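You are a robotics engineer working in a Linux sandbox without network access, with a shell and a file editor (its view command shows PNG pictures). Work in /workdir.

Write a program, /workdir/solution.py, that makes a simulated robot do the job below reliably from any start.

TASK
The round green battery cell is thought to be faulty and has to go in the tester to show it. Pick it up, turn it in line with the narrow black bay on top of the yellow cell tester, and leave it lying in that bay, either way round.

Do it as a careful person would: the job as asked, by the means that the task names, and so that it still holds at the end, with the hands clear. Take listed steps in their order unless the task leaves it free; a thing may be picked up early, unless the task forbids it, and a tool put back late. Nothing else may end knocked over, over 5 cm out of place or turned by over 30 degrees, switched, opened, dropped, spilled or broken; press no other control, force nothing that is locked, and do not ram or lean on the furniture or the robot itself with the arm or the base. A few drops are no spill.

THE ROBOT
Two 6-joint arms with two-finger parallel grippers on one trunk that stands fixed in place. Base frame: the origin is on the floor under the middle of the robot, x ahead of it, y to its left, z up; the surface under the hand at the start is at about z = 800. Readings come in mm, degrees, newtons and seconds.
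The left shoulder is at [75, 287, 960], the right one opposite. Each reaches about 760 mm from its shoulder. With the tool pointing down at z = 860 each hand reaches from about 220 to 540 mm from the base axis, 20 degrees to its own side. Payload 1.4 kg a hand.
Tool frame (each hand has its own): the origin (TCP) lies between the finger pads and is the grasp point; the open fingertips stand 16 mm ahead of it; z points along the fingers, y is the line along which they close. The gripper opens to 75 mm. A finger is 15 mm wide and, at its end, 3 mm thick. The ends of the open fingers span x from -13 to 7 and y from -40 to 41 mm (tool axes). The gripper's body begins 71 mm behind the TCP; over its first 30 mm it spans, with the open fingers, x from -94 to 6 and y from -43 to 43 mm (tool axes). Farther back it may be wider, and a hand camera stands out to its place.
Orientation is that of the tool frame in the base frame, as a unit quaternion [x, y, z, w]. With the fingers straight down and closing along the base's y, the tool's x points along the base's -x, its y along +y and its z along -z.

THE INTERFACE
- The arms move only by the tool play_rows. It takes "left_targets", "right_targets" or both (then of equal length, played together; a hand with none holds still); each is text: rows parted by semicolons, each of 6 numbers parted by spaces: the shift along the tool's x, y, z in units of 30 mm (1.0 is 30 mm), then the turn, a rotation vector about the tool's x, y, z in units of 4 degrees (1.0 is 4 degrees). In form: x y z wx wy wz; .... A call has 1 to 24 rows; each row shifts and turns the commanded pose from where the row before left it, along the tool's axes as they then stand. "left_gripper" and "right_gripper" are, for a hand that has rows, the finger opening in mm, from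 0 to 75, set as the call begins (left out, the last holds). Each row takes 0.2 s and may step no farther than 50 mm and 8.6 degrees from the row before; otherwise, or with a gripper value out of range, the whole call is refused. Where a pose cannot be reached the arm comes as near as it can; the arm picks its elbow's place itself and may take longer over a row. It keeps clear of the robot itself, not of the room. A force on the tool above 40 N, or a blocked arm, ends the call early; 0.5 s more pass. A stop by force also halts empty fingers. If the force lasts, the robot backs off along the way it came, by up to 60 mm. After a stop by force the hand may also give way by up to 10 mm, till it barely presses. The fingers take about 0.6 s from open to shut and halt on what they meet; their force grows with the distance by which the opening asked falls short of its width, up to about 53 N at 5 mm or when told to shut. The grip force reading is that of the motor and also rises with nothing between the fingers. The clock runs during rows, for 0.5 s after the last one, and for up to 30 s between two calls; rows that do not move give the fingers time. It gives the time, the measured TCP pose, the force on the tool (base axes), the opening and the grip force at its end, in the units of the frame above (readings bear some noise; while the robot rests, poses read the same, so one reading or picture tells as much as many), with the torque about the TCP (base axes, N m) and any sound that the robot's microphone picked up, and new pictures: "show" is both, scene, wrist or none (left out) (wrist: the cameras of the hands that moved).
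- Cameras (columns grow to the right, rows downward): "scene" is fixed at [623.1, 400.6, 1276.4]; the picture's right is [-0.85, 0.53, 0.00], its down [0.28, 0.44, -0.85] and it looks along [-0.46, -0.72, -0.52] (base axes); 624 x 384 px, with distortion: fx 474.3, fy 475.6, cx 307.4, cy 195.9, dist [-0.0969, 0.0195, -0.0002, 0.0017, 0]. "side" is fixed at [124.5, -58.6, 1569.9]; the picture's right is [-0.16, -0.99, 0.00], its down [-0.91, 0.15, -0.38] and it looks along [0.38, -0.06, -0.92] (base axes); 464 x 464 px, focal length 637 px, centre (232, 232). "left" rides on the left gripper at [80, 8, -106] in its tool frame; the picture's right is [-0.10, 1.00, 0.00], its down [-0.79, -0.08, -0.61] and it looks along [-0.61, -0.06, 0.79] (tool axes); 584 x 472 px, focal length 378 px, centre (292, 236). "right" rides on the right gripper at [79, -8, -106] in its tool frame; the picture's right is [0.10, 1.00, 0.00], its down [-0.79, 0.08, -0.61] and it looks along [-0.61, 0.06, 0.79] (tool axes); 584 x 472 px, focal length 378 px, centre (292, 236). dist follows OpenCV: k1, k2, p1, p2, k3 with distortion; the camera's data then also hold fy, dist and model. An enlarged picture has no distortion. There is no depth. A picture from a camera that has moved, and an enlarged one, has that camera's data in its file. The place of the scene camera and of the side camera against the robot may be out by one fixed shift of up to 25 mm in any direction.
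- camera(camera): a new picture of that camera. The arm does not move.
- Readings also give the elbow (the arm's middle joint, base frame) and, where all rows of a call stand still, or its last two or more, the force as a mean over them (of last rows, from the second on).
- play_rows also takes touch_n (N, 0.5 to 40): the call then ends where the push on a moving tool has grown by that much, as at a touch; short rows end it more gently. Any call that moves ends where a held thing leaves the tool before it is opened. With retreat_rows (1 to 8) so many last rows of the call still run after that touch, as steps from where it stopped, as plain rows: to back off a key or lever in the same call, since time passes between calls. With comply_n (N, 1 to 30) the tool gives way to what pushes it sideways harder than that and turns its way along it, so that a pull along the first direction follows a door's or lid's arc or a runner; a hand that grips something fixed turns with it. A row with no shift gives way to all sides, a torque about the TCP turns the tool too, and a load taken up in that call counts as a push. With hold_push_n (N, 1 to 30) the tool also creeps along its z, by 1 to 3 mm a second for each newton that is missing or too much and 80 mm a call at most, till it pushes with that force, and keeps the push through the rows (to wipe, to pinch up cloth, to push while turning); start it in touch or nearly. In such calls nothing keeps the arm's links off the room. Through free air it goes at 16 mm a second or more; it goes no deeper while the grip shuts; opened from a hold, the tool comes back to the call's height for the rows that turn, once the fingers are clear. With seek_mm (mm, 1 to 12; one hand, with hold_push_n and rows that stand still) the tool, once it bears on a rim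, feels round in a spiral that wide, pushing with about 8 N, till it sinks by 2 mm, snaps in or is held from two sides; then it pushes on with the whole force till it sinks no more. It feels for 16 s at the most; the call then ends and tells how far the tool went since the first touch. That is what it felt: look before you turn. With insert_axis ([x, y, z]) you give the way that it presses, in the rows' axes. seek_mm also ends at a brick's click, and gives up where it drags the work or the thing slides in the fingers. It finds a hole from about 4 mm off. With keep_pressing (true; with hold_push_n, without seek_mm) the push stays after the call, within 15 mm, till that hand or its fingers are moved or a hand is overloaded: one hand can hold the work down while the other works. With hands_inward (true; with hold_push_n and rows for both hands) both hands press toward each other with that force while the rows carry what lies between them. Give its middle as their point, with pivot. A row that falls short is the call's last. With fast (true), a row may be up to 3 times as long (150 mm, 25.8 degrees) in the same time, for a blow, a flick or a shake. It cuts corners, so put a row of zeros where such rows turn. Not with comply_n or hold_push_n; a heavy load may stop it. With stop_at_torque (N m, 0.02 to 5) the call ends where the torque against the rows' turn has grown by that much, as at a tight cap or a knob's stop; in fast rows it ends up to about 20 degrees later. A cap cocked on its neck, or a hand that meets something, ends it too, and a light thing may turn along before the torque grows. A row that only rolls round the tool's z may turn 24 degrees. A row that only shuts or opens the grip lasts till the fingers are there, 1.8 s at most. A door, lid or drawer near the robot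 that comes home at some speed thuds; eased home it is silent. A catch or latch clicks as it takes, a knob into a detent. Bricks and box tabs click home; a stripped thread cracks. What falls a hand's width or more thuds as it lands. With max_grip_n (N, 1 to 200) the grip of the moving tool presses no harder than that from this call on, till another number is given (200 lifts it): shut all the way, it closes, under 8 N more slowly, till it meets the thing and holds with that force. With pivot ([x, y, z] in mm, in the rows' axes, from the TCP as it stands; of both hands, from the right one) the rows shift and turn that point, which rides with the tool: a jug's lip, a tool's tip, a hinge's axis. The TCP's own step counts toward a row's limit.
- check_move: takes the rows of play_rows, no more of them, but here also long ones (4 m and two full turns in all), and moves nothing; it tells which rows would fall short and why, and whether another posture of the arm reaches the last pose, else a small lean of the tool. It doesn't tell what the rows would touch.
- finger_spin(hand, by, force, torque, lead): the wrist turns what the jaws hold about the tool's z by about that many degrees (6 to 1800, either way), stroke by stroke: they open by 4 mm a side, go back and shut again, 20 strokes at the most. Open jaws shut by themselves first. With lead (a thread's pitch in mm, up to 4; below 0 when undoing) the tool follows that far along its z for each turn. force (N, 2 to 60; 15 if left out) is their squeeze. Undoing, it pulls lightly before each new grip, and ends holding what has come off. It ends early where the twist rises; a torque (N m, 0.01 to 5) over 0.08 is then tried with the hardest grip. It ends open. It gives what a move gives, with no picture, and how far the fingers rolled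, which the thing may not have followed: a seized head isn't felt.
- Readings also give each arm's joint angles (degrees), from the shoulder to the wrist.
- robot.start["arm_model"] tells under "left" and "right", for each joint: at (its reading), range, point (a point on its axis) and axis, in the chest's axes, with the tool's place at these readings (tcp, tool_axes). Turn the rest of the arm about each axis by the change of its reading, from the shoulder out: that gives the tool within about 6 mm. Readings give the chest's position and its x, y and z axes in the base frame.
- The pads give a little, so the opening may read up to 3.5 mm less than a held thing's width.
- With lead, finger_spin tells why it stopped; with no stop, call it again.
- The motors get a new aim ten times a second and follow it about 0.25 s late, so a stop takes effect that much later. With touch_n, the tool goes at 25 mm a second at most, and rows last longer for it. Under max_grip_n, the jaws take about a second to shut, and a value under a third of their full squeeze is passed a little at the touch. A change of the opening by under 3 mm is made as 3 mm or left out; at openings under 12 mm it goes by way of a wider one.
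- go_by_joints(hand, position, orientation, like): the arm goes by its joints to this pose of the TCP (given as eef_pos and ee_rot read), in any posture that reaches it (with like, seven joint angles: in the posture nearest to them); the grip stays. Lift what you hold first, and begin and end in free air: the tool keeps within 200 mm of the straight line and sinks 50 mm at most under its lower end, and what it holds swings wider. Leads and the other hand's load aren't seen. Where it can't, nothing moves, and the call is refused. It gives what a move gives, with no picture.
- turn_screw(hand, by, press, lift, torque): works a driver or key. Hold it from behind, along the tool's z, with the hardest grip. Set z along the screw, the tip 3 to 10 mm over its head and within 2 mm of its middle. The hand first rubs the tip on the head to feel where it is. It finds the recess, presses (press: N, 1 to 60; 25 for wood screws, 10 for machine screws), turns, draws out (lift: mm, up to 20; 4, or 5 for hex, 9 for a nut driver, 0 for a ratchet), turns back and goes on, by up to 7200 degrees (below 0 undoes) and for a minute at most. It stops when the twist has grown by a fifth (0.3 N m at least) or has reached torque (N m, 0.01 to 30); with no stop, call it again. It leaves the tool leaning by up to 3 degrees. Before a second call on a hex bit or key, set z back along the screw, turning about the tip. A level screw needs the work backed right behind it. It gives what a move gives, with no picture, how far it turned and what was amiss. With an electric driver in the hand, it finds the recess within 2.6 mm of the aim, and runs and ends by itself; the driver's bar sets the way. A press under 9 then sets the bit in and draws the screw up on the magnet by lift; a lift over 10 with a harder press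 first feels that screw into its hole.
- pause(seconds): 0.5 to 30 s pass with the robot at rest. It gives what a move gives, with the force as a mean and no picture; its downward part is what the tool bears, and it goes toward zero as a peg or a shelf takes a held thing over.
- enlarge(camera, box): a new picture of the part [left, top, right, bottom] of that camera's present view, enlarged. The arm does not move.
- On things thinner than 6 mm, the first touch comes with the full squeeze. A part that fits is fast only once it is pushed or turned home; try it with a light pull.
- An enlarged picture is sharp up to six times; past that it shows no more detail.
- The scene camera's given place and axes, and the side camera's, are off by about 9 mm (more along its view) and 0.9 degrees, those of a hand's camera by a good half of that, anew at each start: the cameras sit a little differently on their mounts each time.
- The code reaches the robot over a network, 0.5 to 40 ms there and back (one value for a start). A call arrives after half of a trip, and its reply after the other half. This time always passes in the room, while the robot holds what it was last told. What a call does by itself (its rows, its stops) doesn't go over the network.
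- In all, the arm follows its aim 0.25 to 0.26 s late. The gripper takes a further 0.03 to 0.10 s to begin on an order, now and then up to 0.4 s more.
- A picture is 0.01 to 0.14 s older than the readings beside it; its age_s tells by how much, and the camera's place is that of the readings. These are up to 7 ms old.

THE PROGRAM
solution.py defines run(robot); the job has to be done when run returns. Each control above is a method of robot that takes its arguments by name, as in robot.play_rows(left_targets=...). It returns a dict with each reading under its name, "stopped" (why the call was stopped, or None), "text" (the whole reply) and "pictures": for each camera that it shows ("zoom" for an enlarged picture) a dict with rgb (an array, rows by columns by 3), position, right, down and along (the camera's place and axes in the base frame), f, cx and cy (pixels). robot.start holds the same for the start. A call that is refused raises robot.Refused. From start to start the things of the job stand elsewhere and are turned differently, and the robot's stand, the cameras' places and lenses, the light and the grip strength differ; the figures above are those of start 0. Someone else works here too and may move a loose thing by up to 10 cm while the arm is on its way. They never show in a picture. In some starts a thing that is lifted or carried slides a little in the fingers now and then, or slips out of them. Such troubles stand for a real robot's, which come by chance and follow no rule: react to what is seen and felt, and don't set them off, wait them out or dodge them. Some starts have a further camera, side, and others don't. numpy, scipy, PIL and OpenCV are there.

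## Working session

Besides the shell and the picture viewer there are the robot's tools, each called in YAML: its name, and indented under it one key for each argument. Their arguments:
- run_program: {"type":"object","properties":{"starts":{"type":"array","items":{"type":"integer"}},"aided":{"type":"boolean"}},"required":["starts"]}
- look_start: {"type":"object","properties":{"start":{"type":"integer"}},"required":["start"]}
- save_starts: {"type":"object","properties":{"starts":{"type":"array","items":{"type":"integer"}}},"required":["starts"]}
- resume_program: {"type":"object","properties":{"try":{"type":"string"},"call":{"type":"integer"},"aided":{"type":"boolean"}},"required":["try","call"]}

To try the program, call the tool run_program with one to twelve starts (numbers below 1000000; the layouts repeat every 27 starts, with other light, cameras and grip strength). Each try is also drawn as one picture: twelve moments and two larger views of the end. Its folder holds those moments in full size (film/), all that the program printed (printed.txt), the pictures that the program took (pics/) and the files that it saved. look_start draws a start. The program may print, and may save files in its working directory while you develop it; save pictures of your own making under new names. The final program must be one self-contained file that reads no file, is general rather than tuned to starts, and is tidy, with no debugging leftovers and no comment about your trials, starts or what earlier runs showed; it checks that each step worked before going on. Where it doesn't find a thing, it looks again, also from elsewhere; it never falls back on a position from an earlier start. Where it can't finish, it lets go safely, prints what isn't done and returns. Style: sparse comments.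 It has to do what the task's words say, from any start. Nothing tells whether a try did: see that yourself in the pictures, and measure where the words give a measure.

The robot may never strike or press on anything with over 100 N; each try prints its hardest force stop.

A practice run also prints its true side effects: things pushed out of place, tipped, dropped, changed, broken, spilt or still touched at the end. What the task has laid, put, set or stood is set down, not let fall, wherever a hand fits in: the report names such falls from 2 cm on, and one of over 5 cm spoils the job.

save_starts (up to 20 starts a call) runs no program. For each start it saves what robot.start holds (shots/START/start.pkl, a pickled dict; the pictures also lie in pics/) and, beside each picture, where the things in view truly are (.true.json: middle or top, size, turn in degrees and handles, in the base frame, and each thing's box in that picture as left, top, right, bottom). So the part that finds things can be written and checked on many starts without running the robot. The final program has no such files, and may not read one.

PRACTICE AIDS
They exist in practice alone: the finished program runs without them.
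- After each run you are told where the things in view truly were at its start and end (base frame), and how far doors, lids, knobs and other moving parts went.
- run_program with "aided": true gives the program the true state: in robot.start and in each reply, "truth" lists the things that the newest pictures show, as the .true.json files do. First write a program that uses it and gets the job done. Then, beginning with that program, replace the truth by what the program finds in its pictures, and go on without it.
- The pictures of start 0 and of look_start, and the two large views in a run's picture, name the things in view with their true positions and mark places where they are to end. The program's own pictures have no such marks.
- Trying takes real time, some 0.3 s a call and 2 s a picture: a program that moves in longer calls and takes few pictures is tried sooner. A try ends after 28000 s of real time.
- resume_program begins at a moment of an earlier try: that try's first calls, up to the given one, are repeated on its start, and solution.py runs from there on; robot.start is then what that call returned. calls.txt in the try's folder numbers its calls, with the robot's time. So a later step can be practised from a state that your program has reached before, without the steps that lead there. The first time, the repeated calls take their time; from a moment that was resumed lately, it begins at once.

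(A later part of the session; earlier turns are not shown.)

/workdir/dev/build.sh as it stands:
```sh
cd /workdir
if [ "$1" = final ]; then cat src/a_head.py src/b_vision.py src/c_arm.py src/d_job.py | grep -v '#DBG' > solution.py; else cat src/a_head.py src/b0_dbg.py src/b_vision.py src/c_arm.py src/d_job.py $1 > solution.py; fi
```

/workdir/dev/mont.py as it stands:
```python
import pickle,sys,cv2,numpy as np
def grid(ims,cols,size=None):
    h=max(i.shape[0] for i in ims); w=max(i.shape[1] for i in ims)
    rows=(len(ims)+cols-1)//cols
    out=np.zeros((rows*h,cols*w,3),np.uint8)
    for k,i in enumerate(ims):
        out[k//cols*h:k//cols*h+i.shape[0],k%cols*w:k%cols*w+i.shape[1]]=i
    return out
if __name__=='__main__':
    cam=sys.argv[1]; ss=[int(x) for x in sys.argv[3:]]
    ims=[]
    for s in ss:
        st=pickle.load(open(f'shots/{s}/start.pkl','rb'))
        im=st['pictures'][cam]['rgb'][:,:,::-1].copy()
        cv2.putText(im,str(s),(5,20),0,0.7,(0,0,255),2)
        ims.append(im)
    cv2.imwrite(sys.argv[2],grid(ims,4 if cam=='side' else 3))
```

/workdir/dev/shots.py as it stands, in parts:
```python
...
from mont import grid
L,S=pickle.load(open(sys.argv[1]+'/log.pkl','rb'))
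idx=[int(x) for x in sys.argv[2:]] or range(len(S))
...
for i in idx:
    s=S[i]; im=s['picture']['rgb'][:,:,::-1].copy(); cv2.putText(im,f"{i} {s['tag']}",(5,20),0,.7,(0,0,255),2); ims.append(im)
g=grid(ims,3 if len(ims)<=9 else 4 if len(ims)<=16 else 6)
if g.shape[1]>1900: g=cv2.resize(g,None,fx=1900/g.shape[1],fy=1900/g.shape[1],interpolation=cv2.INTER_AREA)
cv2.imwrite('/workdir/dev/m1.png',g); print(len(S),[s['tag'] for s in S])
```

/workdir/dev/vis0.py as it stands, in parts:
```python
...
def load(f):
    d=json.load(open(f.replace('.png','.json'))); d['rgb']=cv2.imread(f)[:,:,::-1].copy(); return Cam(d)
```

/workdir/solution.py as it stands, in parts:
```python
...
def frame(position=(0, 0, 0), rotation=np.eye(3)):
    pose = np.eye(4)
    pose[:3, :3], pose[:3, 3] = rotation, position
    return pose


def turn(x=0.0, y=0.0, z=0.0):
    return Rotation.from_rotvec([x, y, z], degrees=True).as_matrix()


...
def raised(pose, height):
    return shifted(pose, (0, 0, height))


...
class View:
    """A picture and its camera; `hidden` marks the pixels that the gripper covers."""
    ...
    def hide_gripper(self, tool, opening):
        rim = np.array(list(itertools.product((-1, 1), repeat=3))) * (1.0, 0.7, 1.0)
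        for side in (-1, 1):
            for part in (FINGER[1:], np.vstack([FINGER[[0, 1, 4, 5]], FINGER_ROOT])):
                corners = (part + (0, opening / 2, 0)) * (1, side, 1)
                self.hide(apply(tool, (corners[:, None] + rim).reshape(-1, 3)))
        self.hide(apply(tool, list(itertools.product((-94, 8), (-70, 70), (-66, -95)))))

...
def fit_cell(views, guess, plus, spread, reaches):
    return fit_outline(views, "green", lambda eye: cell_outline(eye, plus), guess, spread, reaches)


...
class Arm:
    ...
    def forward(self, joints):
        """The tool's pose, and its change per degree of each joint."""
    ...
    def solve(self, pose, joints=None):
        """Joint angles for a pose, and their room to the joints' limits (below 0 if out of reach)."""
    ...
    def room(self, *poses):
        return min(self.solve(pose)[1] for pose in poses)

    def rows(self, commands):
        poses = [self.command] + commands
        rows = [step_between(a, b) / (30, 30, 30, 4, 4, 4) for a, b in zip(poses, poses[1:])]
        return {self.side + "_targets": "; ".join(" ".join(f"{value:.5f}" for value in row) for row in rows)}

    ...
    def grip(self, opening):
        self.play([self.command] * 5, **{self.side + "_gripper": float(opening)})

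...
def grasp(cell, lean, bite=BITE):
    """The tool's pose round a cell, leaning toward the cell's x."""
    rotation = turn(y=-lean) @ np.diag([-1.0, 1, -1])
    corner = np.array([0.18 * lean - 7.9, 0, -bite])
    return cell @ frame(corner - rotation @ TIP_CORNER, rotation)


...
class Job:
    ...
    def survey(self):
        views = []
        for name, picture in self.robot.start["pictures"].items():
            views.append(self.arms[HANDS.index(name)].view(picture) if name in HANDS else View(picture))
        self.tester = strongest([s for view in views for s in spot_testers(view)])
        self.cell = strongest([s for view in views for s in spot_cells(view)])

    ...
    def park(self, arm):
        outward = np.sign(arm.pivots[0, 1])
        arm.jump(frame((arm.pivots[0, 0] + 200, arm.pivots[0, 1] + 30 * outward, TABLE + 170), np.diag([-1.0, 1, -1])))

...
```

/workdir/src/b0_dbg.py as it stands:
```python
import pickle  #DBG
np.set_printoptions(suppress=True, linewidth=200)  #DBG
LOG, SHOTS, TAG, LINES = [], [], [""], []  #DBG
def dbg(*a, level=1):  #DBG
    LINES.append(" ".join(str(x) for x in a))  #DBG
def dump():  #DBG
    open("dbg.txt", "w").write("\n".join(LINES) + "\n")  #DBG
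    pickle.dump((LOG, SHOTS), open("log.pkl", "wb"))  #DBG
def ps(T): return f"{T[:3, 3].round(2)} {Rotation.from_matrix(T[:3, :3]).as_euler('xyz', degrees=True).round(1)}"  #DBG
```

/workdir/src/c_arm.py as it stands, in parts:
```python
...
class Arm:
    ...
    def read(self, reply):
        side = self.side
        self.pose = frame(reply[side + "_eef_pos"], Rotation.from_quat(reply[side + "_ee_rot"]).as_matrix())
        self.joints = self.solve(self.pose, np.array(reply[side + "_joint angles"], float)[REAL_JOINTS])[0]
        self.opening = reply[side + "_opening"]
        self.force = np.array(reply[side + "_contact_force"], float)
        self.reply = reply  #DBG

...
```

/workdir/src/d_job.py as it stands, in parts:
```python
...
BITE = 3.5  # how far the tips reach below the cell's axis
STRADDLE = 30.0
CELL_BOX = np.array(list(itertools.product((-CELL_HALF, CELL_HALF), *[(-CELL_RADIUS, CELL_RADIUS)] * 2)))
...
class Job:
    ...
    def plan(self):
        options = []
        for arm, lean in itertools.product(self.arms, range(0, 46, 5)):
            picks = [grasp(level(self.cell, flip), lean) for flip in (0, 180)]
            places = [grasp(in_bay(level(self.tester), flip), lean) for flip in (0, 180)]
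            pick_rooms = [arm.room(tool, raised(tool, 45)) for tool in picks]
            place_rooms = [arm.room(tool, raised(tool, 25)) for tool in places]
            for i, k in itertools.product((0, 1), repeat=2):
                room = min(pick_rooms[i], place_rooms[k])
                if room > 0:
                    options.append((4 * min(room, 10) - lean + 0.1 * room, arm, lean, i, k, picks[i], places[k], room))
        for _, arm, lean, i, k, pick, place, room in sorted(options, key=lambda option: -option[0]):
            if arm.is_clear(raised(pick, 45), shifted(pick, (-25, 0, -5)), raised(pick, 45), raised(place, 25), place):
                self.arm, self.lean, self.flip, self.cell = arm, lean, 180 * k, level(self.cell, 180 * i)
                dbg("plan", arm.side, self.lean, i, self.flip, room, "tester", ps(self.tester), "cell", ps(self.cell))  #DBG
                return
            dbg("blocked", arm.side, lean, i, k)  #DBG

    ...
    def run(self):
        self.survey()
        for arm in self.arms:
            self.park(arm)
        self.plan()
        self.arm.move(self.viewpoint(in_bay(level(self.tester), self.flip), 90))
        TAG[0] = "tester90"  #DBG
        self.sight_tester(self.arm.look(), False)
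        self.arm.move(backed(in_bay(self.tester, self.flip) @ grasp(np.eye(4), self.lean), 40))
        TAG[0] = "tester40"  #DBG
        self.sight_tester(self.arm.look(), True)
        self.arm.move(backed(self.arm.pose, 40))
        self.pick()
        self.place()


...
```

```bash
cd /workdir; cat runs/011_start3/dbg.txt
```

```text
left hand would fall short: row 3, 4, 5 (row 3: the arm would meet the robot's body; short by 8.0 mm and 0.0 degrees; another posture of the arm reaches the last pose)
blocked left 0 1 0
left hand would fall short: row 4 (row 4: the arm would meet the robot's body; short by 25.0 mm and 0.0 degrees; another posture of the arm reaches the last pose)
blocked left 0 0 0
right hand would fall short: row 4 (row 4: the arm would meet the robot's body; short by 26.0 mm and 0.0 degrees; another posture of the arm reaches the last pose)
blocked right 0 0 0
left hand would fall short: row 3, 4, 5 (row 3: the arm would meet the robot's body; short by 6.0 mm and 0.0 degrees; another posture of the arm reaches the last pose)
blocked left 5 1 0
right hand would fall short: row 4 (row 4: the arm would meet the robot's body; short by 27.0 mm and 0.0 degrees; another posture of the arm reaches the last pose)
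blocked right 5 0 0
left hand would fall short: row 4 (row 4: the arm would meet the robot's body; short by 27.0 mm and 0.0 degrees; another posture of the arm reaches the last pose)
blocked left 5 0 0
right hand would fall short: row 4 (row 4: the arm would meet the robot's body; short by 30.0 mm and 0.0 degrees; another posture of the arm reaches the last pose)
blocked right 10 0 0
left hand would fall short: row 4, 5 (row 4: the arm would meet the robot's body; short by 30.0 mm and 0.0 degrees; another posture of the arm reaches the last pose)
blocked left 10 1 0
right hand would fall short: row 3, 4 (row 3: the arm would meet the robot's body; short by 3.0 mm and 0.0 degrees; another posture of the arm reaches the last pose)
blocked right 15 0 0
left hand would fall short: row 4 (row 4: the arm would meet the robot's body; short by 28.0 mm and 0.0 degrees; another posture of the arm reaches the last pose)
blocked left 15 1 0
right hand would fall short: row 3, 4, 5 (row 3: the arm would meet the robot's body; short by 5.0 mm and 0.0 degrees; another posture of the arm reaches the last pose)
blocked right 20 0 0
left hand would fall short: row 4 (row 4: the arm would meet the robot's body; short by 26.0 mm and 0.0 degrees; another posture of the arm reaches the last pose)
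blocked left 20 1 0
right hand would fall short: row 3, 4, 5 (row 3: the arm would meet the robot's body; short by 7.0 mm and 0.0 degrees; another posture of the arm reaches the last pose)
blocked right 25 0 0
left hand would fall short: row 4 (row 4: the arm would meet the robot's body; short by 23.0 mm and 0.0 degrees; another posture of the arm reaches the last pose)
blocked left 25 1 0
left hand would fall short: row 4 (row 4: the arm would meet the robot's body; short by 29.0 mm and 0.0 degrees; another posture of the arm reaches the last pose)
blocked left 10 0 0
right hand would fall short: row 3, 4, 5 (row 3: the arm would meet the robot's body; short by 8.0 mm and 0.0 degrees; another posture of the arm reaches the last pose)
blocked right 30 0 0
left hand would fall short: row 4 (row 4: the arm would meet the robot's body; short by 21.0 mm and 0.0 degrees; another posture of the arm reaches the last pose)
blocked left 30 1 0
right hand would fall short: row 3, 4, 5 (row 3: the arm would meet the robot's body; short by 11.0 mm and 0.0 degrees; another posture of the arm reaches the last pose)
blocked right 35 0 0
left hand would fall short: row 4 (row 4: the arm would meet the robot's body; short by 19.0 mm and 0.0 degrees; another posture of the arm reaches the last pose)
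blocked left 35 1 0
right hand would fall short: row 3, 4, 5 (row 3: the arm would meet the robot's body; short by 12.0 mm and 0.0 degrees; another posture of the arm reaches the last pose)
blocked right 40 0 0
left hand would fall short: row 4 (row 4: the arm would meet the robot's body; short by 16.0 mm and 0.0 degrees; another posture of the arm reaches the last pose)
blocked left 40 1 0
left hand would fall short: row 3, 4 (row 3: the arm would meet the robot's body; short by 4.0 mm and 0.0 degrees; another posture of the arm reaches the last pose)
blocked left 15 0 0
left hand would fall short: row 4 (row 4: the arm would meet the robot's body; short by 14.0 mm and 0.0 degrees; another posture of the arm reaches the last pose)
blocked left 45 1 0
right hand would fall short: row 3, 4, 5 (row 3: the arm would meet the robot's body; short by 14.0 mm and 0.0 degrees; another posture of the arm reaches the last pose)
blocked right 45 0 0
```

```bash
cd /workdir; cat > dev/e5.py <<'EOF'

def run(robot):
    j=Job(robot); j.survey()
    for a in j.arms: j.park(a)
    a=j.arms[1]
    import re
    for op in (26,):
        a.grip(op)
        for lean,roll in ((0,0),(0,8),(0,15),(0,22),(-10,0),(-10,10),(10,0),(10,10),(20,10)):
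          row=[]
          for yaw in (0,30,60,80,100,120):
            g=[grasp(frame((x,40,807),turn(z=yaw)@turn(x=roll)),lean) for x in range(250,130,-10)]
            if a.room(g[0],g[8])<0: continue
            q=a.solve(g[0])[0]
            t=robot.check_move(**a.rows([a.forward((a.joints+q)/2)[0],raised(g[0],60)]+g))['text']
            m=re.search(r'\(row (\d+): (.*?); short by ([\d.]+)',t)
            row.append((yaw,(250-10*(int(m[1])-3)+float(m[3])) if m else None))
          print(a.side,op,'lean',lean,'roll',roll,row)
EOF
sh dev/build.sh dev/e5.py; cat > dev/t10.py <<'EOF'
import sys,pickle,time; sys.path[:0]=['/workdir','/workdir/dev']
from solution import *
class R: pass
r=R(); r.start=pickle.load(open(f'/workdir/shots/10/start.pkl','rb'))
j=Job(r)
for a in j.arms:
    print(a.side,'place',[(l,round(a.room(grasp(frame((638,134,829)),l),raised(grasp(frame((638,134,829)),l),25)))) for l in range(25,56,5)])
    for roll in (0,10,-10,20,-20,30,-30):
        print(a.side,'pick',roll,[(l,round(a.room(g,raised(g,20)))) for l in range(20,56,5) for g in [grasp(frame((607,9,807),turn(z=64)@turn(x=roll)),l)]])
EOF
python3 dev/t10.py
```

```text
left place [(25, -24), (30, 0), (35, 18), (40, 23), (45, 27), (50, 31), (55, 33)]
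left pick 0 [(20, -80), (25, -80), (30, -80), (35, -81), (40, -82), (45, -84), (50, -87), (55, -92)]
left pick 10 [(20, -102), (25, -103), (30, -104), (35, -106), (40, -107), (45, -110), (50, -113), (55, -117)]
left pick -10 [(20, -54), (25, -57), (30, -60), (35, -63), (40, -65), (45, -67), (50, -68), (55, -70)]
left pick 20 [(20, -131), (25, -132), (30, -133), (35, -135), (40, -136), (45, -139), (50, -141), (55, -144)]
left pick -20 [(20, -15), (25, -15), (30, -19), (35, -24), (40, -30), (45, -37), (50, -45), (55, -54)]
left pick 30 [(20, -163), (25, -164), (30, -165), (35, -166), (40, -167), (45, -169), (50, -170), (55, -171)]
left pick -30 [(20, 21), (25, 21), (30, 19), (35, 17), (40, 15), (45, 9), (50, -15), (55, -23)]
right place [(25, -148), (30, -132), (35, -114), (40, -97), (45, -81), (50, -65), (55, -51)]
right pick 0 [(20, -68), (25, -51), (30, -36), (35, -21), (40, 9), (45, 17), (50, 22), (55, 25)]
right pick 10 [(20, -92), (25, -75), (30, -59), (35, -42), (40, -27), (45, -4), (50, 15), (55, 21)]
right pick -10 [(20, -45), (25, -29), (30, -26), (35, 14), (40, 19), (45, 23), (50, 26), (55, 29)]
right pick 20 [(20, -116), (25, -100), (30, -83), (35, -65), (40, -47), (45, -32), (50, -17), (55, 14)]
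right pick -20 [(20, -24), (25, 0), (30, 16), (35, 21), (40, 25), (45, 28), (50, 30), (55, 32)]
right pick 30 [(20, -129), (25, -122), (30, -106), (35, -89), (40, -70), (45, -50), (50, -33), (55, -20)]
right pick -30 [(20, 11), (25, 18), (30, 23), (35, 26), (40, 29), (45, 31), (50, 33), (55, 34)]
```

run_program:
  starts: [21]
  aided: true

```text
start 21: the program ran to its end; ended at 6 s after 57 calls; force stops 0; side effects: none; picture: runs/012_start21/film.png
truly, at the start (base frame, mm): rechargeable cell middle [212.0, 39.0, 807.0], turned 81.0 degrees; tester bay top [418.0, 84.0, 822.0], turned 0.0 degrees; rechargeable cell middle [298.0, -150.0, 807.0], turned -90.0 degrees; tester spring contact middle [393.0, 84.0, 829.0], slid to -0.0 (shut 0.0, open 4.0); parts scale tare button middle [489.0, 205.0, 819.0], slid to -0.0 (shut 0.0, open 2.0); cell tester middle [418.0, 60.0, 817.0], turned 0.0 degrees; load test button middle [445.0, 40.0, 825.0], slid to -0.0 (shut 0.0, open 3.0); parts scale middle [575.0, 260.0, 809.0], turned -90.0 degrees; direction pad middle [527.0, -148.0, 806.0], turned -90.0 degrees; compartment divider middle [539.0, -193.0, 821.0], turned -90.0 degrees; direction pad middle [544.0, -174.0, 806.0], turned -65.0 degrees; flex film bag middle [559.0, -218.0, 841.0], its own corners [[534.0, -181.0, 842.0], [538.0, -258.0, 837.0], [577.0, -248.0, 842.0], [586.0, -184.0, 841.0]], 100% lying open; flex film bag middle [566.0, -227.0, 840.0], its own corners [[531.0, -176.0, 841.0], [534.0, -273.0, 835.0], [598.0, -276.0, 841.0], [602.0, -183.0, 837.0]], 100% lying open; parts dish middle [560.0, 460.0, 821.0], turned -90.0 degrees; battery cover middle [584.0, -201.0, 805.0], turned -91.0 degrees; organiser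 lid middle [587.0, -253.0, 849.0], turned to -0.0 degrees (shut 0.0, open 185.0)
truly, at the end (base frame, mm): rechargeable cell middle [212.0, 39.0, 807.0], turned 81.0 degrees; tester bay top [418.0, 84.0, 822.0], turned 0.0 degrees; rechargeable cell middle [298.0, -150.0, 807.0], turned -90.0 degrees; parts scale tare button middle [489.0, 205.0, 819.0], slid to -0.0 (shut 0.0, open 2.0); tester spring contact middle [393.0, 84.0, 829.0], slid to -0.0 (shut 0.0, open 4.0); compartment divider middle [539.0, -309.0, 821.0], turned -90.0 degrees; large two-key contact pad middle [533.0, -338.0, 806.0], turned -90.0 degrees; wide four-key contact pad middle [545.0, -340.0, 803.0], turned -90.0 degrees; round four-way contact pad middle [548.0, -293.0, 803.0], turned -90.0 degrees; diamond four-key contact pad middle [551.0, -347.0, 805.0], turned -90.0 degrees; flex film bag middle [559.0, -218.0, 841.0], its own corners [[534.0, -181.0, 842.0], [538.0, -258.0, 837.0], [577.0, -248.0, 842.0], [586.0, -184.0, 841.0]], 100% lying open; flex film bag middle [566.0, -227.0, 840.0], its own corners [[531.0, -176.0, 841.0], [534.0, -273.0, 835.0], [598.0, -276.0, 841.0], [602.0, -183.0, 837.0]], 100% lying open; glossy ribbed trigger middle [580.0, -293.0, 834.0], turned -90.0 degrees; cell tester middle [418.0, 60.0, 817.0], turned 0.0 degrees; controller direction pad middle [544.0, -485.0, 826.0], slid to -0.0 (shut 0.0, open 2.0); organiser lid middle [587.0, -253.0, 849.0], turned to -0.0 degrees (shut 0.0, open 185.0)
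truly, parts that move: tester spring contact slides from 0 (shut) to 4 (open) mm: -0 at the start, -0 to -0 on the way, -0 at the end; parts scale tare button slides from 0 (shut) to 2 (open) mm: -0 at the start, -0 to -0 on the way, -0 at the end; load test button slides from 0 (shut) to 3 (open) mm: -0 at the start, -0 to -0 on the way, -0 at the end; organiser lid turns from 0 (shut) to 185 (open) degrees: -0 at the start, -0 to -0 on the way, -0 at the end; controller direction pad slides from 0 (shut) to 2 (open) mm: -0 at the start, -0 to -0 on the way, -0 at the end
right 26 lean 0 roll 0 [(0, 173.0), (30, 187.0), (60, 195.0), (80, 195.0), (100, 204.0), (120, 220.0)]
right 26 lean 0 roll 8 [(0, 173.0), (30, 182.0), (60, 188.0), (80, 189.0), (100, 197.0), (120, 211.0)]
right 26 lean 0 roll 15 [(0, 173.0), (30, 180.0), (60, 183.0), (80, 182.0), (100, 191.0), (120, 202.0)]
right 26 lean 0 roll 22 [(0, 173.0), (30, 179.0), (60, 182.0), (80, 182.0), (100, 182.0), (120, 300.0)]
right 26 lean -10 roll 0 [(0, 174.0), (30, 180.0), (60, 192.0), (80, 195.0), (100, 219.0), (120, 245.0)]
right 26 lean -10 roll 10 [(0, 174.0), (30, 181.0), (60, 183.0), (80, 185.0), (100, 206.0), (120, 236.0)]
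right 26 lean 10 roll 0 [(0, 179.0), (30, 193.0), (60, 198.0), (80, 198.0), (100, 198.0), (120, 208.0)]
right 26 lean 10 roll 10 [(0, 180.0), (30, 187.0), (60, 189.0), (80, 188.0), (100, 189.0), (120, 197.0)]
right 26 lean 20 roll 10 [(0, 189.0), (30, 193.0), (60, 194.0), (80, 190.0), (100, 187.0), (120, 190.0)]
```

```bash
cd /workdir; python3 - <<'EOF'
p='src/d_job.py'; s=open(p).read()
s=s.replace('''            self.park(arm)
        self.plan()
''','''            self.park(arm)
            arm.grip(STRADDLE)
        self.plan()
        self.arm.grip(75)
''').replace("(-25, 0, -5)","(-10, 0, -5)").replace("STRADDLE = 30.0","STRADDLE = 27.0")
open(p,'w').write(s)
EOF
sh dev/build.sh
```

```text
(no output)
```

run_program:
  starts: [16]
  aided: true

```text
start 16: the program ran to its end; ended at 75 s after 105 calls; force stops 0; side effects: none; picture: runs/013_start16/film.png
truly, at the start (base frame, mm): rechargeable cell middle [300.0, -123.0, 807.0], turned -174.0 degrees; tester bay top [399.0, -16.0, 822.0], turned 0.0 degrees; rechargeable cell middle [280.0, -250.0, 807.0], turned -90.0 degrees; tester spring contact middle [375.0, -16.0, 829.0], slid to -0.0 (shut 0.0, open 4.0); cell tester middle [400.0, -40.0, 817.0], turned 0.0 degrees; load test button middle [427.0, -60.0, 825.0], slid to -0.0 (shut 0.0, open 3.0); parts scale tare button middle [489.0, 105.0, 819.0], slid to -0.0 (shut 0.0, open 2.0); direction pad middle [527.0, -248.0, 806.0], turned -90.0 degrees; compartment divider middle [539.0, -293.0, 821.0], turned -90.0 degrees; flex film bag middle [559.0, -318.0, 841.0], its own corners [[534.0, -281.0, 842.0], [538.0, -358.0, 837.0], [577.0, -348.0, 842.0], [586.0, -284.0, 841.0]], 100% lying open; direction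 pad middle [544.0, -274.0, 806.0], turned -65.0 degrees; flex film bag middle [566.0, -327.0, 840.0], its own corners [[531.0, -276.0, 841.0], [534.0, -373.0, 835.0], [598.0, -376.0, 841.0], [601.0, -283.0, 837.0]], 100% lying open; organiser lid middle [587.0, -353.0, 849.0], turned to -0.0 degrees (shut 0.0, open 185.0); battery cover middle [584.0, -301.0, 805.0], turned -91.0 degrees; parts organiser middle [587.0, -347.0, 821.0], turned -90.0 degrees; battery pack middle [602.0, -290.0, 805.0], turned -89.0 degrees
truly, at the end (base frame, mm): rechargeable cell middle [393.0, -14.0, 837.0], turned 179.0 degrees; tester bay top [400.0, -16.0, 822.0], turned 0.0 degrees; tester spring contact middle [375.0, -16.0, 829.0], slid to -0.0 (shut 0.0, open 4.0); cell tester middle [400.0, -40.0, 817.0], turned 0.0 degrees; load test button middle [427.0, -60.0, 825.0], slid to -0.0 (shut 0.0, open 3.0); parts scale tare button middle [489.0, 105.0, 819.0], slid to -0.0 (shut 0.0, open 2.0); rechargeable cell middle [280.0, -250.0, 807.0], turned -90.0 degrees; parts scale middle [575.0, 160.0, 809.0], turned -90.0 degrees; direction pad middle [527.0, -248.0, 806.0], turned -90.0 degrees; direction pad middle [544.0, -274.0, 806.0], turned -65.0 degrees; compartment divider middle [539.0, -293.0, 821.0], turned -90.0 degrees; parts dish middle [560.0, 360.0, 821.0], turned -90.0 degrees; flex film bag middle [559.0, -318.0, 841.0], its own corners [[534.0, -281.0, 842.0], [538.0, -358.0, 837.0], [577.0, -348.0, 842.0], [586.0, -284.0, 841.0]], 100% lying open; battery cover middle [584.0, -301.0, 805.0], turned -91.0 degrees; battery pack middle [602.0, -290.0, 805.0], turned -89.0 degrees; flex film bag middle [566.0, -327.0, 840.0], its own corners [[531.0, -276.0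, 841.0], [534.0, -373.0, 835.0], [598.0, -376.0, 841.0], [601.0, -283.0, 837.0]], 100% lying open
truly, parts that move: tester spring contact slides from 0 (shut) to 4 (open) mm: -0 at the start, -0 to -0 on the way, -0 at the end; load test button slides from 0 (shut) to 3 (open) mm: -0 at the start, -0 to -0 on the way, -0 at the end; parts scale tare button slides from 0 (shut) to 2 (open) mm: -0 at the start, -0 to -0 on the way, -0 at the end; organiser lid turns from 0 (shut) to 185 (open) degrees: -0 at the start, -0 to -0 on the way, -0 at the end
```

```bash
cd /workdir; cut -c1-210 runs/013_start16/dbg.txt
```

```text
every row is in reach
plan right 0 1 0 17.40617066952926 tester [398.03 -44.2  822.  ] [0. 0. 0.] cell [ 298.83 -124.81  807.1 ] [0.  0.  5.3]
   move 12 err [-1.2 -2.8 -1. ] [-0.1 -0.  -0.5] need [ 44.92  47.69 -54.5    2.88   2.97  44.58] went [ 44.73  46.77 -52.72   1.9    2.87  43.94] lag [ 0.16  1.12 -1.56  0.8   0.23  0.52] F [-7.  -6.5 -2.1]
fingers [ 3.29 -1.34 -6.53  0.1  -0.11 -0.18] 0.77
tester [397.41 -37.62 821.99] [0.8 0.9 0.9] 0.87 298
   move 2 err [1.3 0.5 0.8] [ 0.2 -0.1  0.4] need [-1.31  9.89 -5.39  0.   -4.15 -1.61] went [-1.31 10.1  -5.98  0.26 -3.92 -1.21] lag [-0.07  0.91 -0.96  0.54 -0.5  -0.38] F [-5.  -2.9 -1.6]
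tester [398.38 -39.23 822.84] [0.8 0.9 0.6] 0.88 295
   move 2 err [ 0.4  0.9 -0.1] [0. 0. 0.] need [ -0.08   1.26 -11.43  10.18   0.     0.  ] went [ -0.02   1.67 -12.17  10.5    0.    -0.02] lag [-0.14  0.5  -0.23  0.22 -0.5  -0.35] F [-6.3 -4.4 -2. ]
   move 6 err [ 0.5  0.3 -0.4] [-0.1  0.6  0.1] need [ -4.04 -37.75  62.61 -25.16   0.94  -8.83] went [ -4.23 -37.2   62.1  -24.76   0.55  -8.93] lag [ 0.06 -0.89  0.78 -0.28  0.38 -0.28] F [3.6 1.9 0.4]
cell [ 305.2  -120.    794.38] [0.  4.1 6.2] 0.92 1 | [ 304.07 -120.4   800.39] [0.  7.6 6.4] 0.74
   move 5 err [-1.6 -0.2  1.3] [-0.3 -0.   0.4] need [  0.3    6.63   7.57 -14.52   0.    -0.67] went [  0.41   6.03   8.06 -14.6    0.03  -0.39] lag [ 0.2   0.6   0.15 -0.    0.3  -0.44] F [ 0.5 -0.2  1.6]
   move 1 err [ 1.1 -0.2 -2.6] [-0.2  0.3  0.2] need [-0.12  0.52 -0.39  0.    0.    0.  ] went [-0.27  1.17 -0.63 -0.19 -0.07 -0.38] lag [ 0.1  -0.05 -0.11  0.19  0.37 -0.06] F [ 1.3  1.4 -0.3]
   move 1 err [-0.9 -0.   0.5] [-0.2  0.1 -0.1] need [ 0.15 -0.77  0.38  0.    0.    0.  ] went [ 0.3  -0.79  0.3   0.29  0.11 -0.04] lag [ 0.19 -0.87  0.46 -0.1   0.25 -0.01] F [ 2.3  0.7 -1.7]
cell [ 306.2  -119.31  799.54] [0.1 5.7 7. ] 0.79 1 | [ 304.7  -119.72  802.91] [0.1 8.7 6.8] 0.7
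miss [  0.9   0.1 -28.5  -0.2   0.1  -0.1]
   move 2 err [0.2 0.8 4.3] [-0.3 -0.1  0. ] need [-0.09  3.5   2.4  -5.88  0.    0.  ] went [ 0.01  2.83  2.2  -5.29  0.01  0.12] lag [ 0.09  0.64  0.67 -0.8   0.24 -0.13] F [ 0.7 -2.5  3.7]
   move 1 err [0.5 0.7 4. ] [-0.3 -0.   0. ] need [-0.1   1.06 -0.31  0.    0.    0.  ] went [-0.07  0.16 -0.14  0.08 -0.06 -0.07] lag [-0.08  1.54  0.01 -0.88  0.3  -0.06] F [-2.9 -1.8  3.6]
   move 1 err [0.7 0.4 3.8] [-0.3 -0.   0.1] need [-0.05  0.51  0.35 -0.67  0.    0.  ] went [-0.07  0.02  0.03 -0.05 -0.    0.04] lag [-0.06  2.04  0.83 -1.51  0.3  -0.1 ] F [0.8 0.1 8.6]
   move 1 err [0.5 0.9 3.5] [-0.4  0.2  0. ] need [ 0.02  0.49  0.32 -0.63  0.    0.  ] went [ 0.05  0.24 -0.23  0.2  -0.11 -0.07] lag [-0.1   2.29  1.39 -2.34  0.41 -0.04] F [-1.6 -1.5 11. ]
   move 1 err [0.6 0.7 3.4] [-0.4  0.3  0.1] need [-0.09  0.27  0.55 -0.83  0.    0.  ] went [-0.08  0.09 -0.08  0.1  -0.06  0.04] lag [-0.1   2.47  2.02 -3.26  0.46 -0.07] F [-0.3 -1.8 12.8]
   move 1 err [0.5 0.9 3.2] [-0.5  0.3  0.1] need [-0.04  0.18  0.64 -0.92  0.    0.  ] went [-0.01 -0.01  0.08 -0.12 -0.1  -0.01] lag [-0.14  2.67  2.59 -4.07  0.56 -0.06] F [ 1.2 -0.2 14.1]
   move 1 err [0.5 0.8 3. ] [-0.9  0.4  0. ] need [-0.09  0.2   0.56 -0.8   0.    0.  ] went [-0.22 -0.06  0.17 -0.23 -0.46 -0.34] lag [ 0.    2.93  2.98 -4.64  1.02  0.27] F [ 2.6  0.4 17.8]
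cell [ 306.59 -119.66  800.22] [0.1 7.5 6.9] 0.67 1 | [ 305.81 -119.89  801.78] [0.1 8.6 6.8] 0.53
miss [-0.6  0.7 -3.  -0.9  0.4  0. ]
   move 1 err [0.4 1.  2.9] [-0.8  0.4 -0.1] need [ 0.49  0.62 -0.13  0.    1.02  0.  ] went [ 0.1   0.07 -0.07  0.06  0.1  -0.02] lag [ 0.64  3.48  2.42 -4.7   1.94  0.29] F [-0.7 -2.2 17.6]
   move 1 err [0.2 0.9 2.7] [-0.7 -0.2 -0.1] need [ 0.4   0.17  0.44 -0.64  0.92  0.  ] went [ 0.19 -0.41  0.56 -0.6   0.38  0.19] lag [ 0.85  4.06  2.8  -4.74  2.49  0.1 ] F [ 3.3 -1.1 21.1]
   move 1 err [0.3 0.9 2.6] [-0.7 -0.2 -0.1] need [-0.12  0.63 -0.14  0.    0.    0.  ] went [-0.01  0.03 -0.02 -0.01 -0.   -0.01] lag [ 0.5   4.66  2.18 -4.73  2.49  0.11] F [-1.2 -3.4 22.9]
   move 1 err [0.3 0.9 2.5] [-0.6  0.2 -0.2] need [-0.11  0.59 -0.11  0.    0.    0.  ] went [-0.02  0.32 -0.4   0.43 -0.07 -0.14] lag [ 0.41  4.93  2.47 -5.16  2.56  0.24] F [-1.1 -3.5 24.1]
   move 1 err [0.3 1.2 2.5] [-0.1  0.6 -0.2] need [ 0.23  0.52 -0.1   0.    0.61  0.  ] went [ 0.15  0.46 -0.64  0.7   0.23  0.15] lag [ 0.73  4.99  3.01 -5.87  2.94  0.09] F [ 0.4 -2.8 24.4]
   move 1 err [0.2 0.9 2.5] [-0.3 -0.2 -0.2] need [-0.15 -0.21  0.94 -1.15  0.    0.  ] went [ 0.06 -0.74  0.97 -1.04  0.19  0.06] lag [ 0.27  4.68  3.49 -5.99  2.74  0.03] F [ 1.5 -1.8 24.4]
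   move 1 err [0.2 0.8 2.4] [-0.5 -0.1 -0.2] need [-0.12  0.58 -0.12  0.    0.    0.  ] went [-0.09  0.05 -0.02  0.02 -0.16 -0.09] lag [ 0.25  6.05  2.9  -6.02  2.9   0.12] F [ 0. -2. 27.]
cell [ 306.56 -119.86  799.48] [0.1 7.5 6.9] 0.64 1 | [ 305.78 -120.07  800.98] [0.1 8.5 6.9] 0.46
miss [-0.3  0.7 -2.4 -0.5 -0.1 -0.2]
gripped 12.6 54.6 [ 0.4 -0.3 27.5]
cell [ 306.77 -117.35  799.13] [0.8 7.1 7.2] 0.78 1 | [ 305.91 -117.59  800.9 ] [0.8 8.4 7.2] 0.7
held [-2.65  0.35 13.01] [-179.9   -8.5  179.4]
   move 4 err [ -2.6  -8.2 -39. ] [ 3.   1.  -0.1] need [-0.   -4.94 -4.56  9.49  0.    0.  ] went [ 0.21 -0.13 -1.19  3.55  2.29  0.12] lag [-0.01  0.23 -0.32  0.16  0.81 -0.16] F [-3.4 -1.9  0.6]
   move 4 err [-0.7 -2.7 -5.9] [ 1.2  0.9 -0.1] need [-0.23 -4.81 -3.35  5.94 -2.29  0.  ] went [-0.17 -3.49 -3.57  6.15 -1.59 -0.2 ] lag [-0.06 -1.09 -0.1  -0.05 -0.36  0.04] F [ 0.3  0.3 -3.2]
   move 1 err [0.4 0.1 1.1] [ 0.1 -0.1 -0.1] need [-0.03 -1.16  0.01  0.   -0.7   0.  ] went [ 0.03 -1.38 -0.01  0.02 -0.55  0.03] lag [-0.12 -0.87 -0.08 -0.07 -0.52  0.01] F [ 1.7  0.5 -2.9]
cell [ 307.61 -117.22  844.5 ] [0.6 6.8 7.2] 0.78 1 | [ 306.41 -117.53  846.84] [0.6 8.3 7.2] 0.68
held [-2.65  0.35 13.01] [-179.9   -8.5  179.4] 12.6
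   move 7 err [-0.8  2.3  1.4] [-0.7 -0.3  0.1] need [  5.52  21.64 -36.66   9.02   4.48  11.95] went [  5.67  21.09 -36.04   8.31   4.14  12.2 ] lag [-0.03  0.52 -0.72  0.66  0.33  0.09] F [-4.1 -4.5 -0.4]
   move 1 err [0.5 0.4 0.2] [-0.1  0.3  0.5] need [-0.3   0.54 -0.59  0.71  0.    0.  ] went [-0.28  0.84 -1.15  1.1   0.08  0.09] lag [-0.29  0.21 -0.16  0.26  0.24 -0.  ] F [-4.6 -2.4 -0.8]
tester [399.51 -39.14 822.46] [0.5 0.8 0.6] 0.8 202
cell [399.89 -15.02 854.11] [1.  1.  0.3] 0.75 1 | [399.67 -15.13 854.61] [1.  0.6 0.2] 0.68
REL [-0.62  0.14 32.67] [ 0.5  0.4 -0.4] held [-2.65  0.35 13.01] [-179.9   -8.5  179.4] open 12.6 F [-4.6 -2.4 -0.8]
   move 2 err [-0.6 -1.4  1. ] [-0.3  0.4  0.6] need [-0.05  0.51  1.13 -1.64  0.    0.  ] went [-0.11  0.17  1.48 -1.58  0.08 -0.  ] lag [-0.23  0.55 -0.    0.11  0.16  0.  ] F [ 0.4 -0.8  0.9]
   move 1 err [-0.4 -0.4 -0.4] [-0.4  0.5  0.6] need [ 0.1   0.36 -0.4   0.    0.    0.  ] went [ 0.02  0.29 -0.16 -0.11 -0.16  0.03] lag [ 0.02  0.62 -0.74  0.21  0.32 -0.03] F [-6.4 -4.1 -1. ]
   move 1 err [ 0.5  0.1 -0.3] [ 0.  -0.2  0.4] need [ 0.26 -0.01 -0.13  0.    0.65  0.  ] went [ 0.29 -0.01 -0.06 -0.17  0.8   0.  ] lag [-0.    0.62 -0.8   0.38  0.18 -0.03] F [-2.1 -2.3 -0.5]
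tester [398.43 -37.8  822.66] [0.5 0.8 0.9] 0.86 227
cell [401.98 -15.06 844.01] [ 0.5 -0.5  0.2] 0.78 1 | [401.75 -15.06 844.51] [ 0.5 -1.1 -0. ] 0.58
REL [ 1.84 -1.4  23.56] [ 0.  -0.1 -0.7] held [-2.65  0.35 13.01] [-179.9   -8.5  179.4] open 12.6 F [-2.1 -2.3 -0.5]
   move 1 err [ 1.  -0.9 -0.4] [ 0.1 -0.   0.5] need [ 0.28 -0.15  0.16  0.    0.    0.  ] went [ 0.08  0.01 -0.03  0.11 -0.07 -0.03] lag [ 0.2  -0.38 -0.11  0.26  0.24 -0.01] F [-1.1 -1.5 -1.4]
   move 1 err [-0.1 -0.1 -0.3] [ 0.1 -0.   0.4] need [ 0.18 -0.09  0.07  0.    0.    0.  ] went [ 0.17 -0.08  0.12 -0.03  0.01  0.06] lag [ 0.2  -0.39 -0.15  0.29  0.23 -0.06] F [ 1.9  1.1 -1.8]
tester [398.22 -37.69 822.79] [0.6 0.8 1. ] 0.77 197
cell [399.52 -13.9  844.85] [0.5 0.3 0.6] 0.78 1 | [398.92 -14.02 845.8 ] [0.5 0.3 0.4] 0.55
REL [ 0.17 -0.22 23.53] [-0.1 -0.1 -0.5] held [-2.65  0.35 13.01] [-179.9   -8.5  179.4] open 12.6 F [ 1.9  1.1 -1.8]
   move 1 err [-0.   0.1  1.2] [ 0.2 -0.1  0.4] need [ 0.03  0.11  0.62 -0.79  0.    0.  ] went [ 0.04  0.12  0.33 -0.45 -0.   -0.07] lag [ 0.19  0.44  0.2  -0.08  0.23  0.01] F [1.4 0.1 0.7]
   move 1 err [-0.4 -0.2  0.7] [0.3 0.2 0.4] need [-0.01  0.21 -0.07  0.    0.    0.  ] went [-0.02  0.17 -0.16  0.25 -0.05 -0.01] lag [ 0.2   0.49 -0.21 -0.33  0.29  0.01] F [ 0.8 -0.4  1.4]
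   move 1 err [-0.4 -0.2  0.7] [0.3 0.2 0.4] need [-0.01  0.19 -0.16  0.    0.    0.  ] went [ 0.  0. -0.  0.  0.  0.] lag [ 0.19  0.68 -0.46 -0.33  0.29  0.01] F [-0.9 -1.8  0.9]
   move 1 err [-0.1 -0.2  0.3] [0.3 0.2 0.4] need [-0.01  0.19 -0.16  0.    0.    0.  ] went [-0.02  0.08 -0.04 -0.04 -0.   -0.02] lag [ 0.2   0.79 -0.58 -0.3   0.29  0.04] F [-3.7 -4.2 -0.3]
tester [398.5  -37.93 822.23] [0.6 0.9 0.9] 0.82 207
cell [399.47 -14.02 841.23] [0.4 0.1 0.8] 0.75 1 | [398.64 -14.12 842.5 ] [0.4 0.4 0.6] 0.58
REL [-0.53 -0.14 20.88] [-0.2  0.1 -0.3] held [-2.65  0.35 13.01] [-179.9   -8.5  179.4] open 12.6 F [-3.7 -4.2 -0.3]
   move 3 err [-0.5 -0.1  8.5] [0.2 0.1 0.2] need [-0.03  0.41  1.34 -1.94  0.    0.  ] went [-0.    0.02  0.06 -0.08 -0.   -0.  ] lag [ 0.17  1.18  1.21 -2.2   0.29  0.04] F [-0.5 -1.2  5.3]
tester [398.58 -38.02 821.88] [0.5 0.9 0.9] 0.87 219
cell [399.42 -14.   840.85] [0.4 0.1 0.8] 0.78 1 | [399.11 -14.06 841.49] [ 0.4 -0.2  0.4] 0.55
REL [-0.6  -0.06 20.85] [-0.2  0.1 -0.3] held [-2.65  0.35 13.01] [-179.9   -8.5  179.4] open 12.6 F [-0.5 -1.2  5.3]
push [393.5 -14.3 855.1] [  0.4   0.5 -17.7]
tester [398.48 -37.9  821.64] [0.5 0.9 0.9] 0.78 196
cell [399.27 -13.72 840.63] [0.4 0.5 0.8] 0.78 1 | [398.41 -13.85 841.87] [0.4 0.7 0.6] 0.58
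REL [-0.62  0.11 20.7 ] [-0.1  0.1 -0.2] held [-2.65  0.35 13.01] [-179.9   -8.5  179.4] open 12.6 F [0.8 0.2 6. ]
push [393.7 -13.8 853.7] [  0.2  -0.  -20.3]
tester [398.47 -37.76 821.13] [0.5 0.9 0.8] 0.85 211
cell [400.18 -13.16 839.12] [0.5 2.3 0.8] 0.78 1 | [399.05 -13.27 840.64] [0.5 2.8 0.8] 0.62
REL [-0.34  0.47 19.83] [ 0.   0.  -0.2] held [-2.65  0.35 13.01] [-179.9   -8.5  179.4] open 12.6 F [-2.6 -2.4  8.1]
push [394.3 -13.4 851.3] [ -0.4  -0.4 -21.9]
tester [398.45 -37.77 821.35] [0.5 0.9 0.9] 0.83 200
cell [402.87 -12.59 836.11] [0.7 7.  1. ] 0.7 1 | [401.19 -12.74 838.33] [0.7 7.9 1.1] 0.45
REL [ 0.39  0.91 17.24] [ 0.2 -0.3 -0.1] held [-2.65  0.35 13.01] [-179.9   -8.5  179.4] open 12.6 F [0.1 0.3 7.4]
push [394.9 -13.1 847.9] [ -1.   -0.7 -22.5]
tester [398.41 -37.88 821.42] [0.5 0.8 0.9] 0.83 198
cell [391.93 -12.83 840.88] [0.9 5.9 0.2] 0.74 1 | [393.   -12.87 840.15] [0.9 5.2 0.3] 0.92
REL [-5.29  1.14 18.45] [ 0.4  4.4 -0.7] held [2.99 0.12 7.4 ] [ 180.   -13.5 -180. ] open 12.6 F [1.4 0.6 8.9]
push [395.6 -12.9 846.1] [ -1.7  -0.9 -24.7]
tester [398.74 -37.92 821.36] [0.5 0.9 0.9] 0.8 191
cell [392.98 -12.69 839.43] [1.  8.8 0.2] 0.73 1 | [392.94 -12.7  840.01] [1.  9.4 0.4] 0.84
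REL [-5.7   1.36 18.35] [ 0.6  8.5 -0.6] held [3.52 0.1  5.64] [ 180.   -17.8 -180. ] open 12.6 F [1.5 0.1 9.3]
tester [398.48 -37.92 821.97] [0.5 0.8 0.9] 0.85 202
cell [392.93 -12.52 840.04] [1.  8.7 0.4] 0.89 1 | [392.85 -12.59 840.68] [1.  9.4 0.4] 0.86
REL [-5.51  1.47 18.41] [ 0.6  8.5 -0.6] held [3.51 0.11 5.68] [-180.   -17.8  180. ] open 12.6 F [-4.6 -4.1  2.1]
opened 22.7 0.0
tester [399.02 -38.62 822.74] [0.9 0.9 0.9] 0.78 183
cell [394.48 -13.59 838.47] [ 0.8 10.  -2. ] 0.54 1 | [394.95 -13.68 838.1 ] [ 0.7 10.8 -2.2] 0.41
REL [-5.47  1.71 18.15] [ 0.3  8.5 -0.6] held [3.51 0.11 5.68] [-180.   -17.8  180. ] open 22.7 F [ 0.2 -0.1  0.3]
   move 4 err [-0.4  0.7 -9. ] [ 0.7  0.5 -0.2] need [ 0.   -1.27 -3.61  4.88  0.    0.  ] went [ 0.2   0.03 -3.76  4.54  0.27  0.1 ] lag [ 0.08 -0.57 -0.48  0.35  0.17  0.21] F [ 1.4  1.5 -0.9]
   move 2 err [-0.9  0.1 -2.4] [0.5 0.1 0.1] need [-0.1  -1.52  0.52  0.    0.    0.  ] went [-0.02 -0.96  0.12  0.43  0.05  0.19] lag [-0.01 -1.13  0.42 -0.08  0.12  0.01] F [ 3.2  1.  -1.1]
   move 1 err [0.  0.2 0. ] [ 0.1 -0.2  0.2] need [-0.08 -0.31 -0.03  0.    0.    0.  ] went [-0.09 -0.44  0.19 -0.24 -0.06  0.01] lag [-0.   -1.01  0.2   0.15  0.18  0.  ] F [ 3.1  2.  -0.1]
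   move 1 err [0. 0. 0.] [ 0.  0. -0.] need [0. 0. 0. 0. 0. 0.] went [0. 0. 0. 0. 0. 0.] lag [ 0.04 -1.01  0.12  0.24  0.18  0.05] F [-0.1  0.6  0. ]
tester [398.99 -38.57 822.55] [0.7 0.9 0.8] 0.79 237
cell [400.98 -12.41 823.27] [ 0.8 10.1  0.9] 0.62 1 | [394.73 -13.   833.73] [ 0.6 18.2  0.2] 0.75
SEAT [-4.09  1.65 10.81] [-0.1 17.4 -0.8]
   move 1 err [-0.5  1.   4.2] [-0.8 -0.5 -0.1] need [ 2.27  4.34 -7.5   3.37  0.    2.37] went [ 2.41  3.27 -6.59  2.64 -0.01  2.27] lag [ 0.14  0.9  -1.07  0.97  0.19  0.5 ] F [-1.1 -1.2  0.6]
tester [398.94 -38.51 822.43] [0.6 1.2 0.7] 0.79 223
cell [401.73 -15.34 821.9 ] [1.2 9.9 5.1] 0.51 1 | [396.17 -14.02 831.41] [ 0.2 17.2  1. ] 0.57
SEAT [-0.   0.   7.1] [-0.  0. -0.]
   move 2 err [-0.3 -0.7 -2.7] [0.7 0.3 0.3] need [-4.83 -7.05 12.94 -5.42  0.   -4.8 ] went [-4.9  -6.39 12.49 -4.91  0.06 -4.39] lag [-0.04 -0.6  -0.12  0.36  0.13 -0.41] F [ 3.8  3.8 -0.5]
tester [398.99 -38.75 823.02] [1.  0.8 0.9] 0.84 232
cell [397.38 -10.83 830.03] [ 0.9 13.2 -0.6] 0.71 1 | [393.54 -12.79 836.12] [ 1.1 19.1  0.2] 0.71
SEAT [-5.24  2.16 12.57] [ 0.1 18.3 -1. ]
   move 2 err [-0.5 -0.5 -2.4] [0.  0.5 0. ] need [ 4.05 -1.27 -1.99  2.88  0.    3.75] went [ 3.99 -0.98 -1.89  2.84 -0.15  3.66] lag [ 0.26 -0.88 -0.72  0.51  0.29  0.18] F [ 0.1 -0.3 -1.9]
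tester [398.48 -37.08 822.82] [0.6 0.9 0.9] 0.78 224
cell [401.75 -10.73 823.6 ] [ 0.7 11.7  1.2] 0.62 1 | [394.59 -11.51 833.9 ] [ 0.5 18.5  0.4] 0.68
SEAT [-0.  -0.   7.1] [ 0.  0. -0.]
```

```bash
cd /workdir; cat > dev/over.py <<'EOF'
import sys,pickle,cv2,numpy as np; sys.path[:0]=['/workdir','/workdir/dev']
from mont import grid
from solution import *
def mk(s):
    v=View(s['picture'],s['tool']@s['mount']); v.hide_gripper(s['tool'],s['opening']); return v
def save(ims,cols=3):
    g=grid(ims,cols)
    if g.shape[1]>1900: g=cv2.resize(g,None,fx=1900/g.shape[1],fy=1900/g.shape[1],interpolation=cv2.INTER_AREA)
    cv2.imwrite('/workdir/dev/m1.png',g)
def draw(v,label='',gamma=1):
    im=(255*(v.rgb[:,:,::-1]/255)**gamma).astype(np.uint8).copy()
    if hasattr(v,'debug'):
        for p in v.debug[0]: cv2.circle(im,tuple((p*16-8).astype(int)),16,(0,0,255),-1,cv2.LINE_AA,4)
        for p in v.debug[1]: cv2.circle(im,tuple((p*16-8).astype(int)),16,(255,255,0),-1,cv2.LINE_AA,4)
    cv2.drawContours(im,cv2.findContours(v.hidden,cv2.RETR_LIST,cv2.CHAIN_APPROX_NONE)[0],-1,(255,0,255),1)
    cv2.putText(im,label,(5,20),0,.7,(0,0,255),2); return im
if __name__=='__main__':
    L,S=pickle.load(open(sys.argv[1]+'/log.pkl','rb')); ims=[]
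    print([(i,s['tag']) for i,s in enumerate(S)])
    for i in map(int,sys.argv[2:]):
        s=S[i]; v=mk(s)
        if 'cell' in s: fit_cell([v],s['cell'],s['plus'],[1e-3]*6,(6,))
        ims.append(draw(v,f"{i} {s['tag']}",.7))
    save(ims)
EOF
python3 dev/over.py runs/013_start16 5 7 9 13 15 20 21 35 43
```

```text
[(0, ''), (1, ''), (2, 'tester90'), (3, 'tester40'), (4, 'cell90'), (5, 'cell90'), (6, 'cell28'), (7, 'cell28'), (8, 'cell0'), (9, 'cell0'), (10, 'cell0'), (11, 'cell0'), (12, 'gripped'), (13, 'gripped'), (14, 'lifted'), (15, 'lifted'), (16, 'over'), (17, 'over'), (18, 'over'), (19, 'over'), (20, 'over'), (21, 'over'), (22, 'over'), (23, 'over'), (24, 'in'), (25, 'in'), (26, 'in'), (27, 'in'), (28, 'in'), (29, 'in'), (30, 'in'), (31, 'in'), (32, 'in'), (33, 'in'), (34, 'in'), (35, 'in'), (36, 'in'), (37, 'in'), (38, 'open'), (39, 'open'), (40, 'seated'), (41, 'seated'), (42, 'seated'), (43, 'seated'), (44, 'seated'), (45, 'seated'), (46, 'seated'), (47, 'seated')]
```

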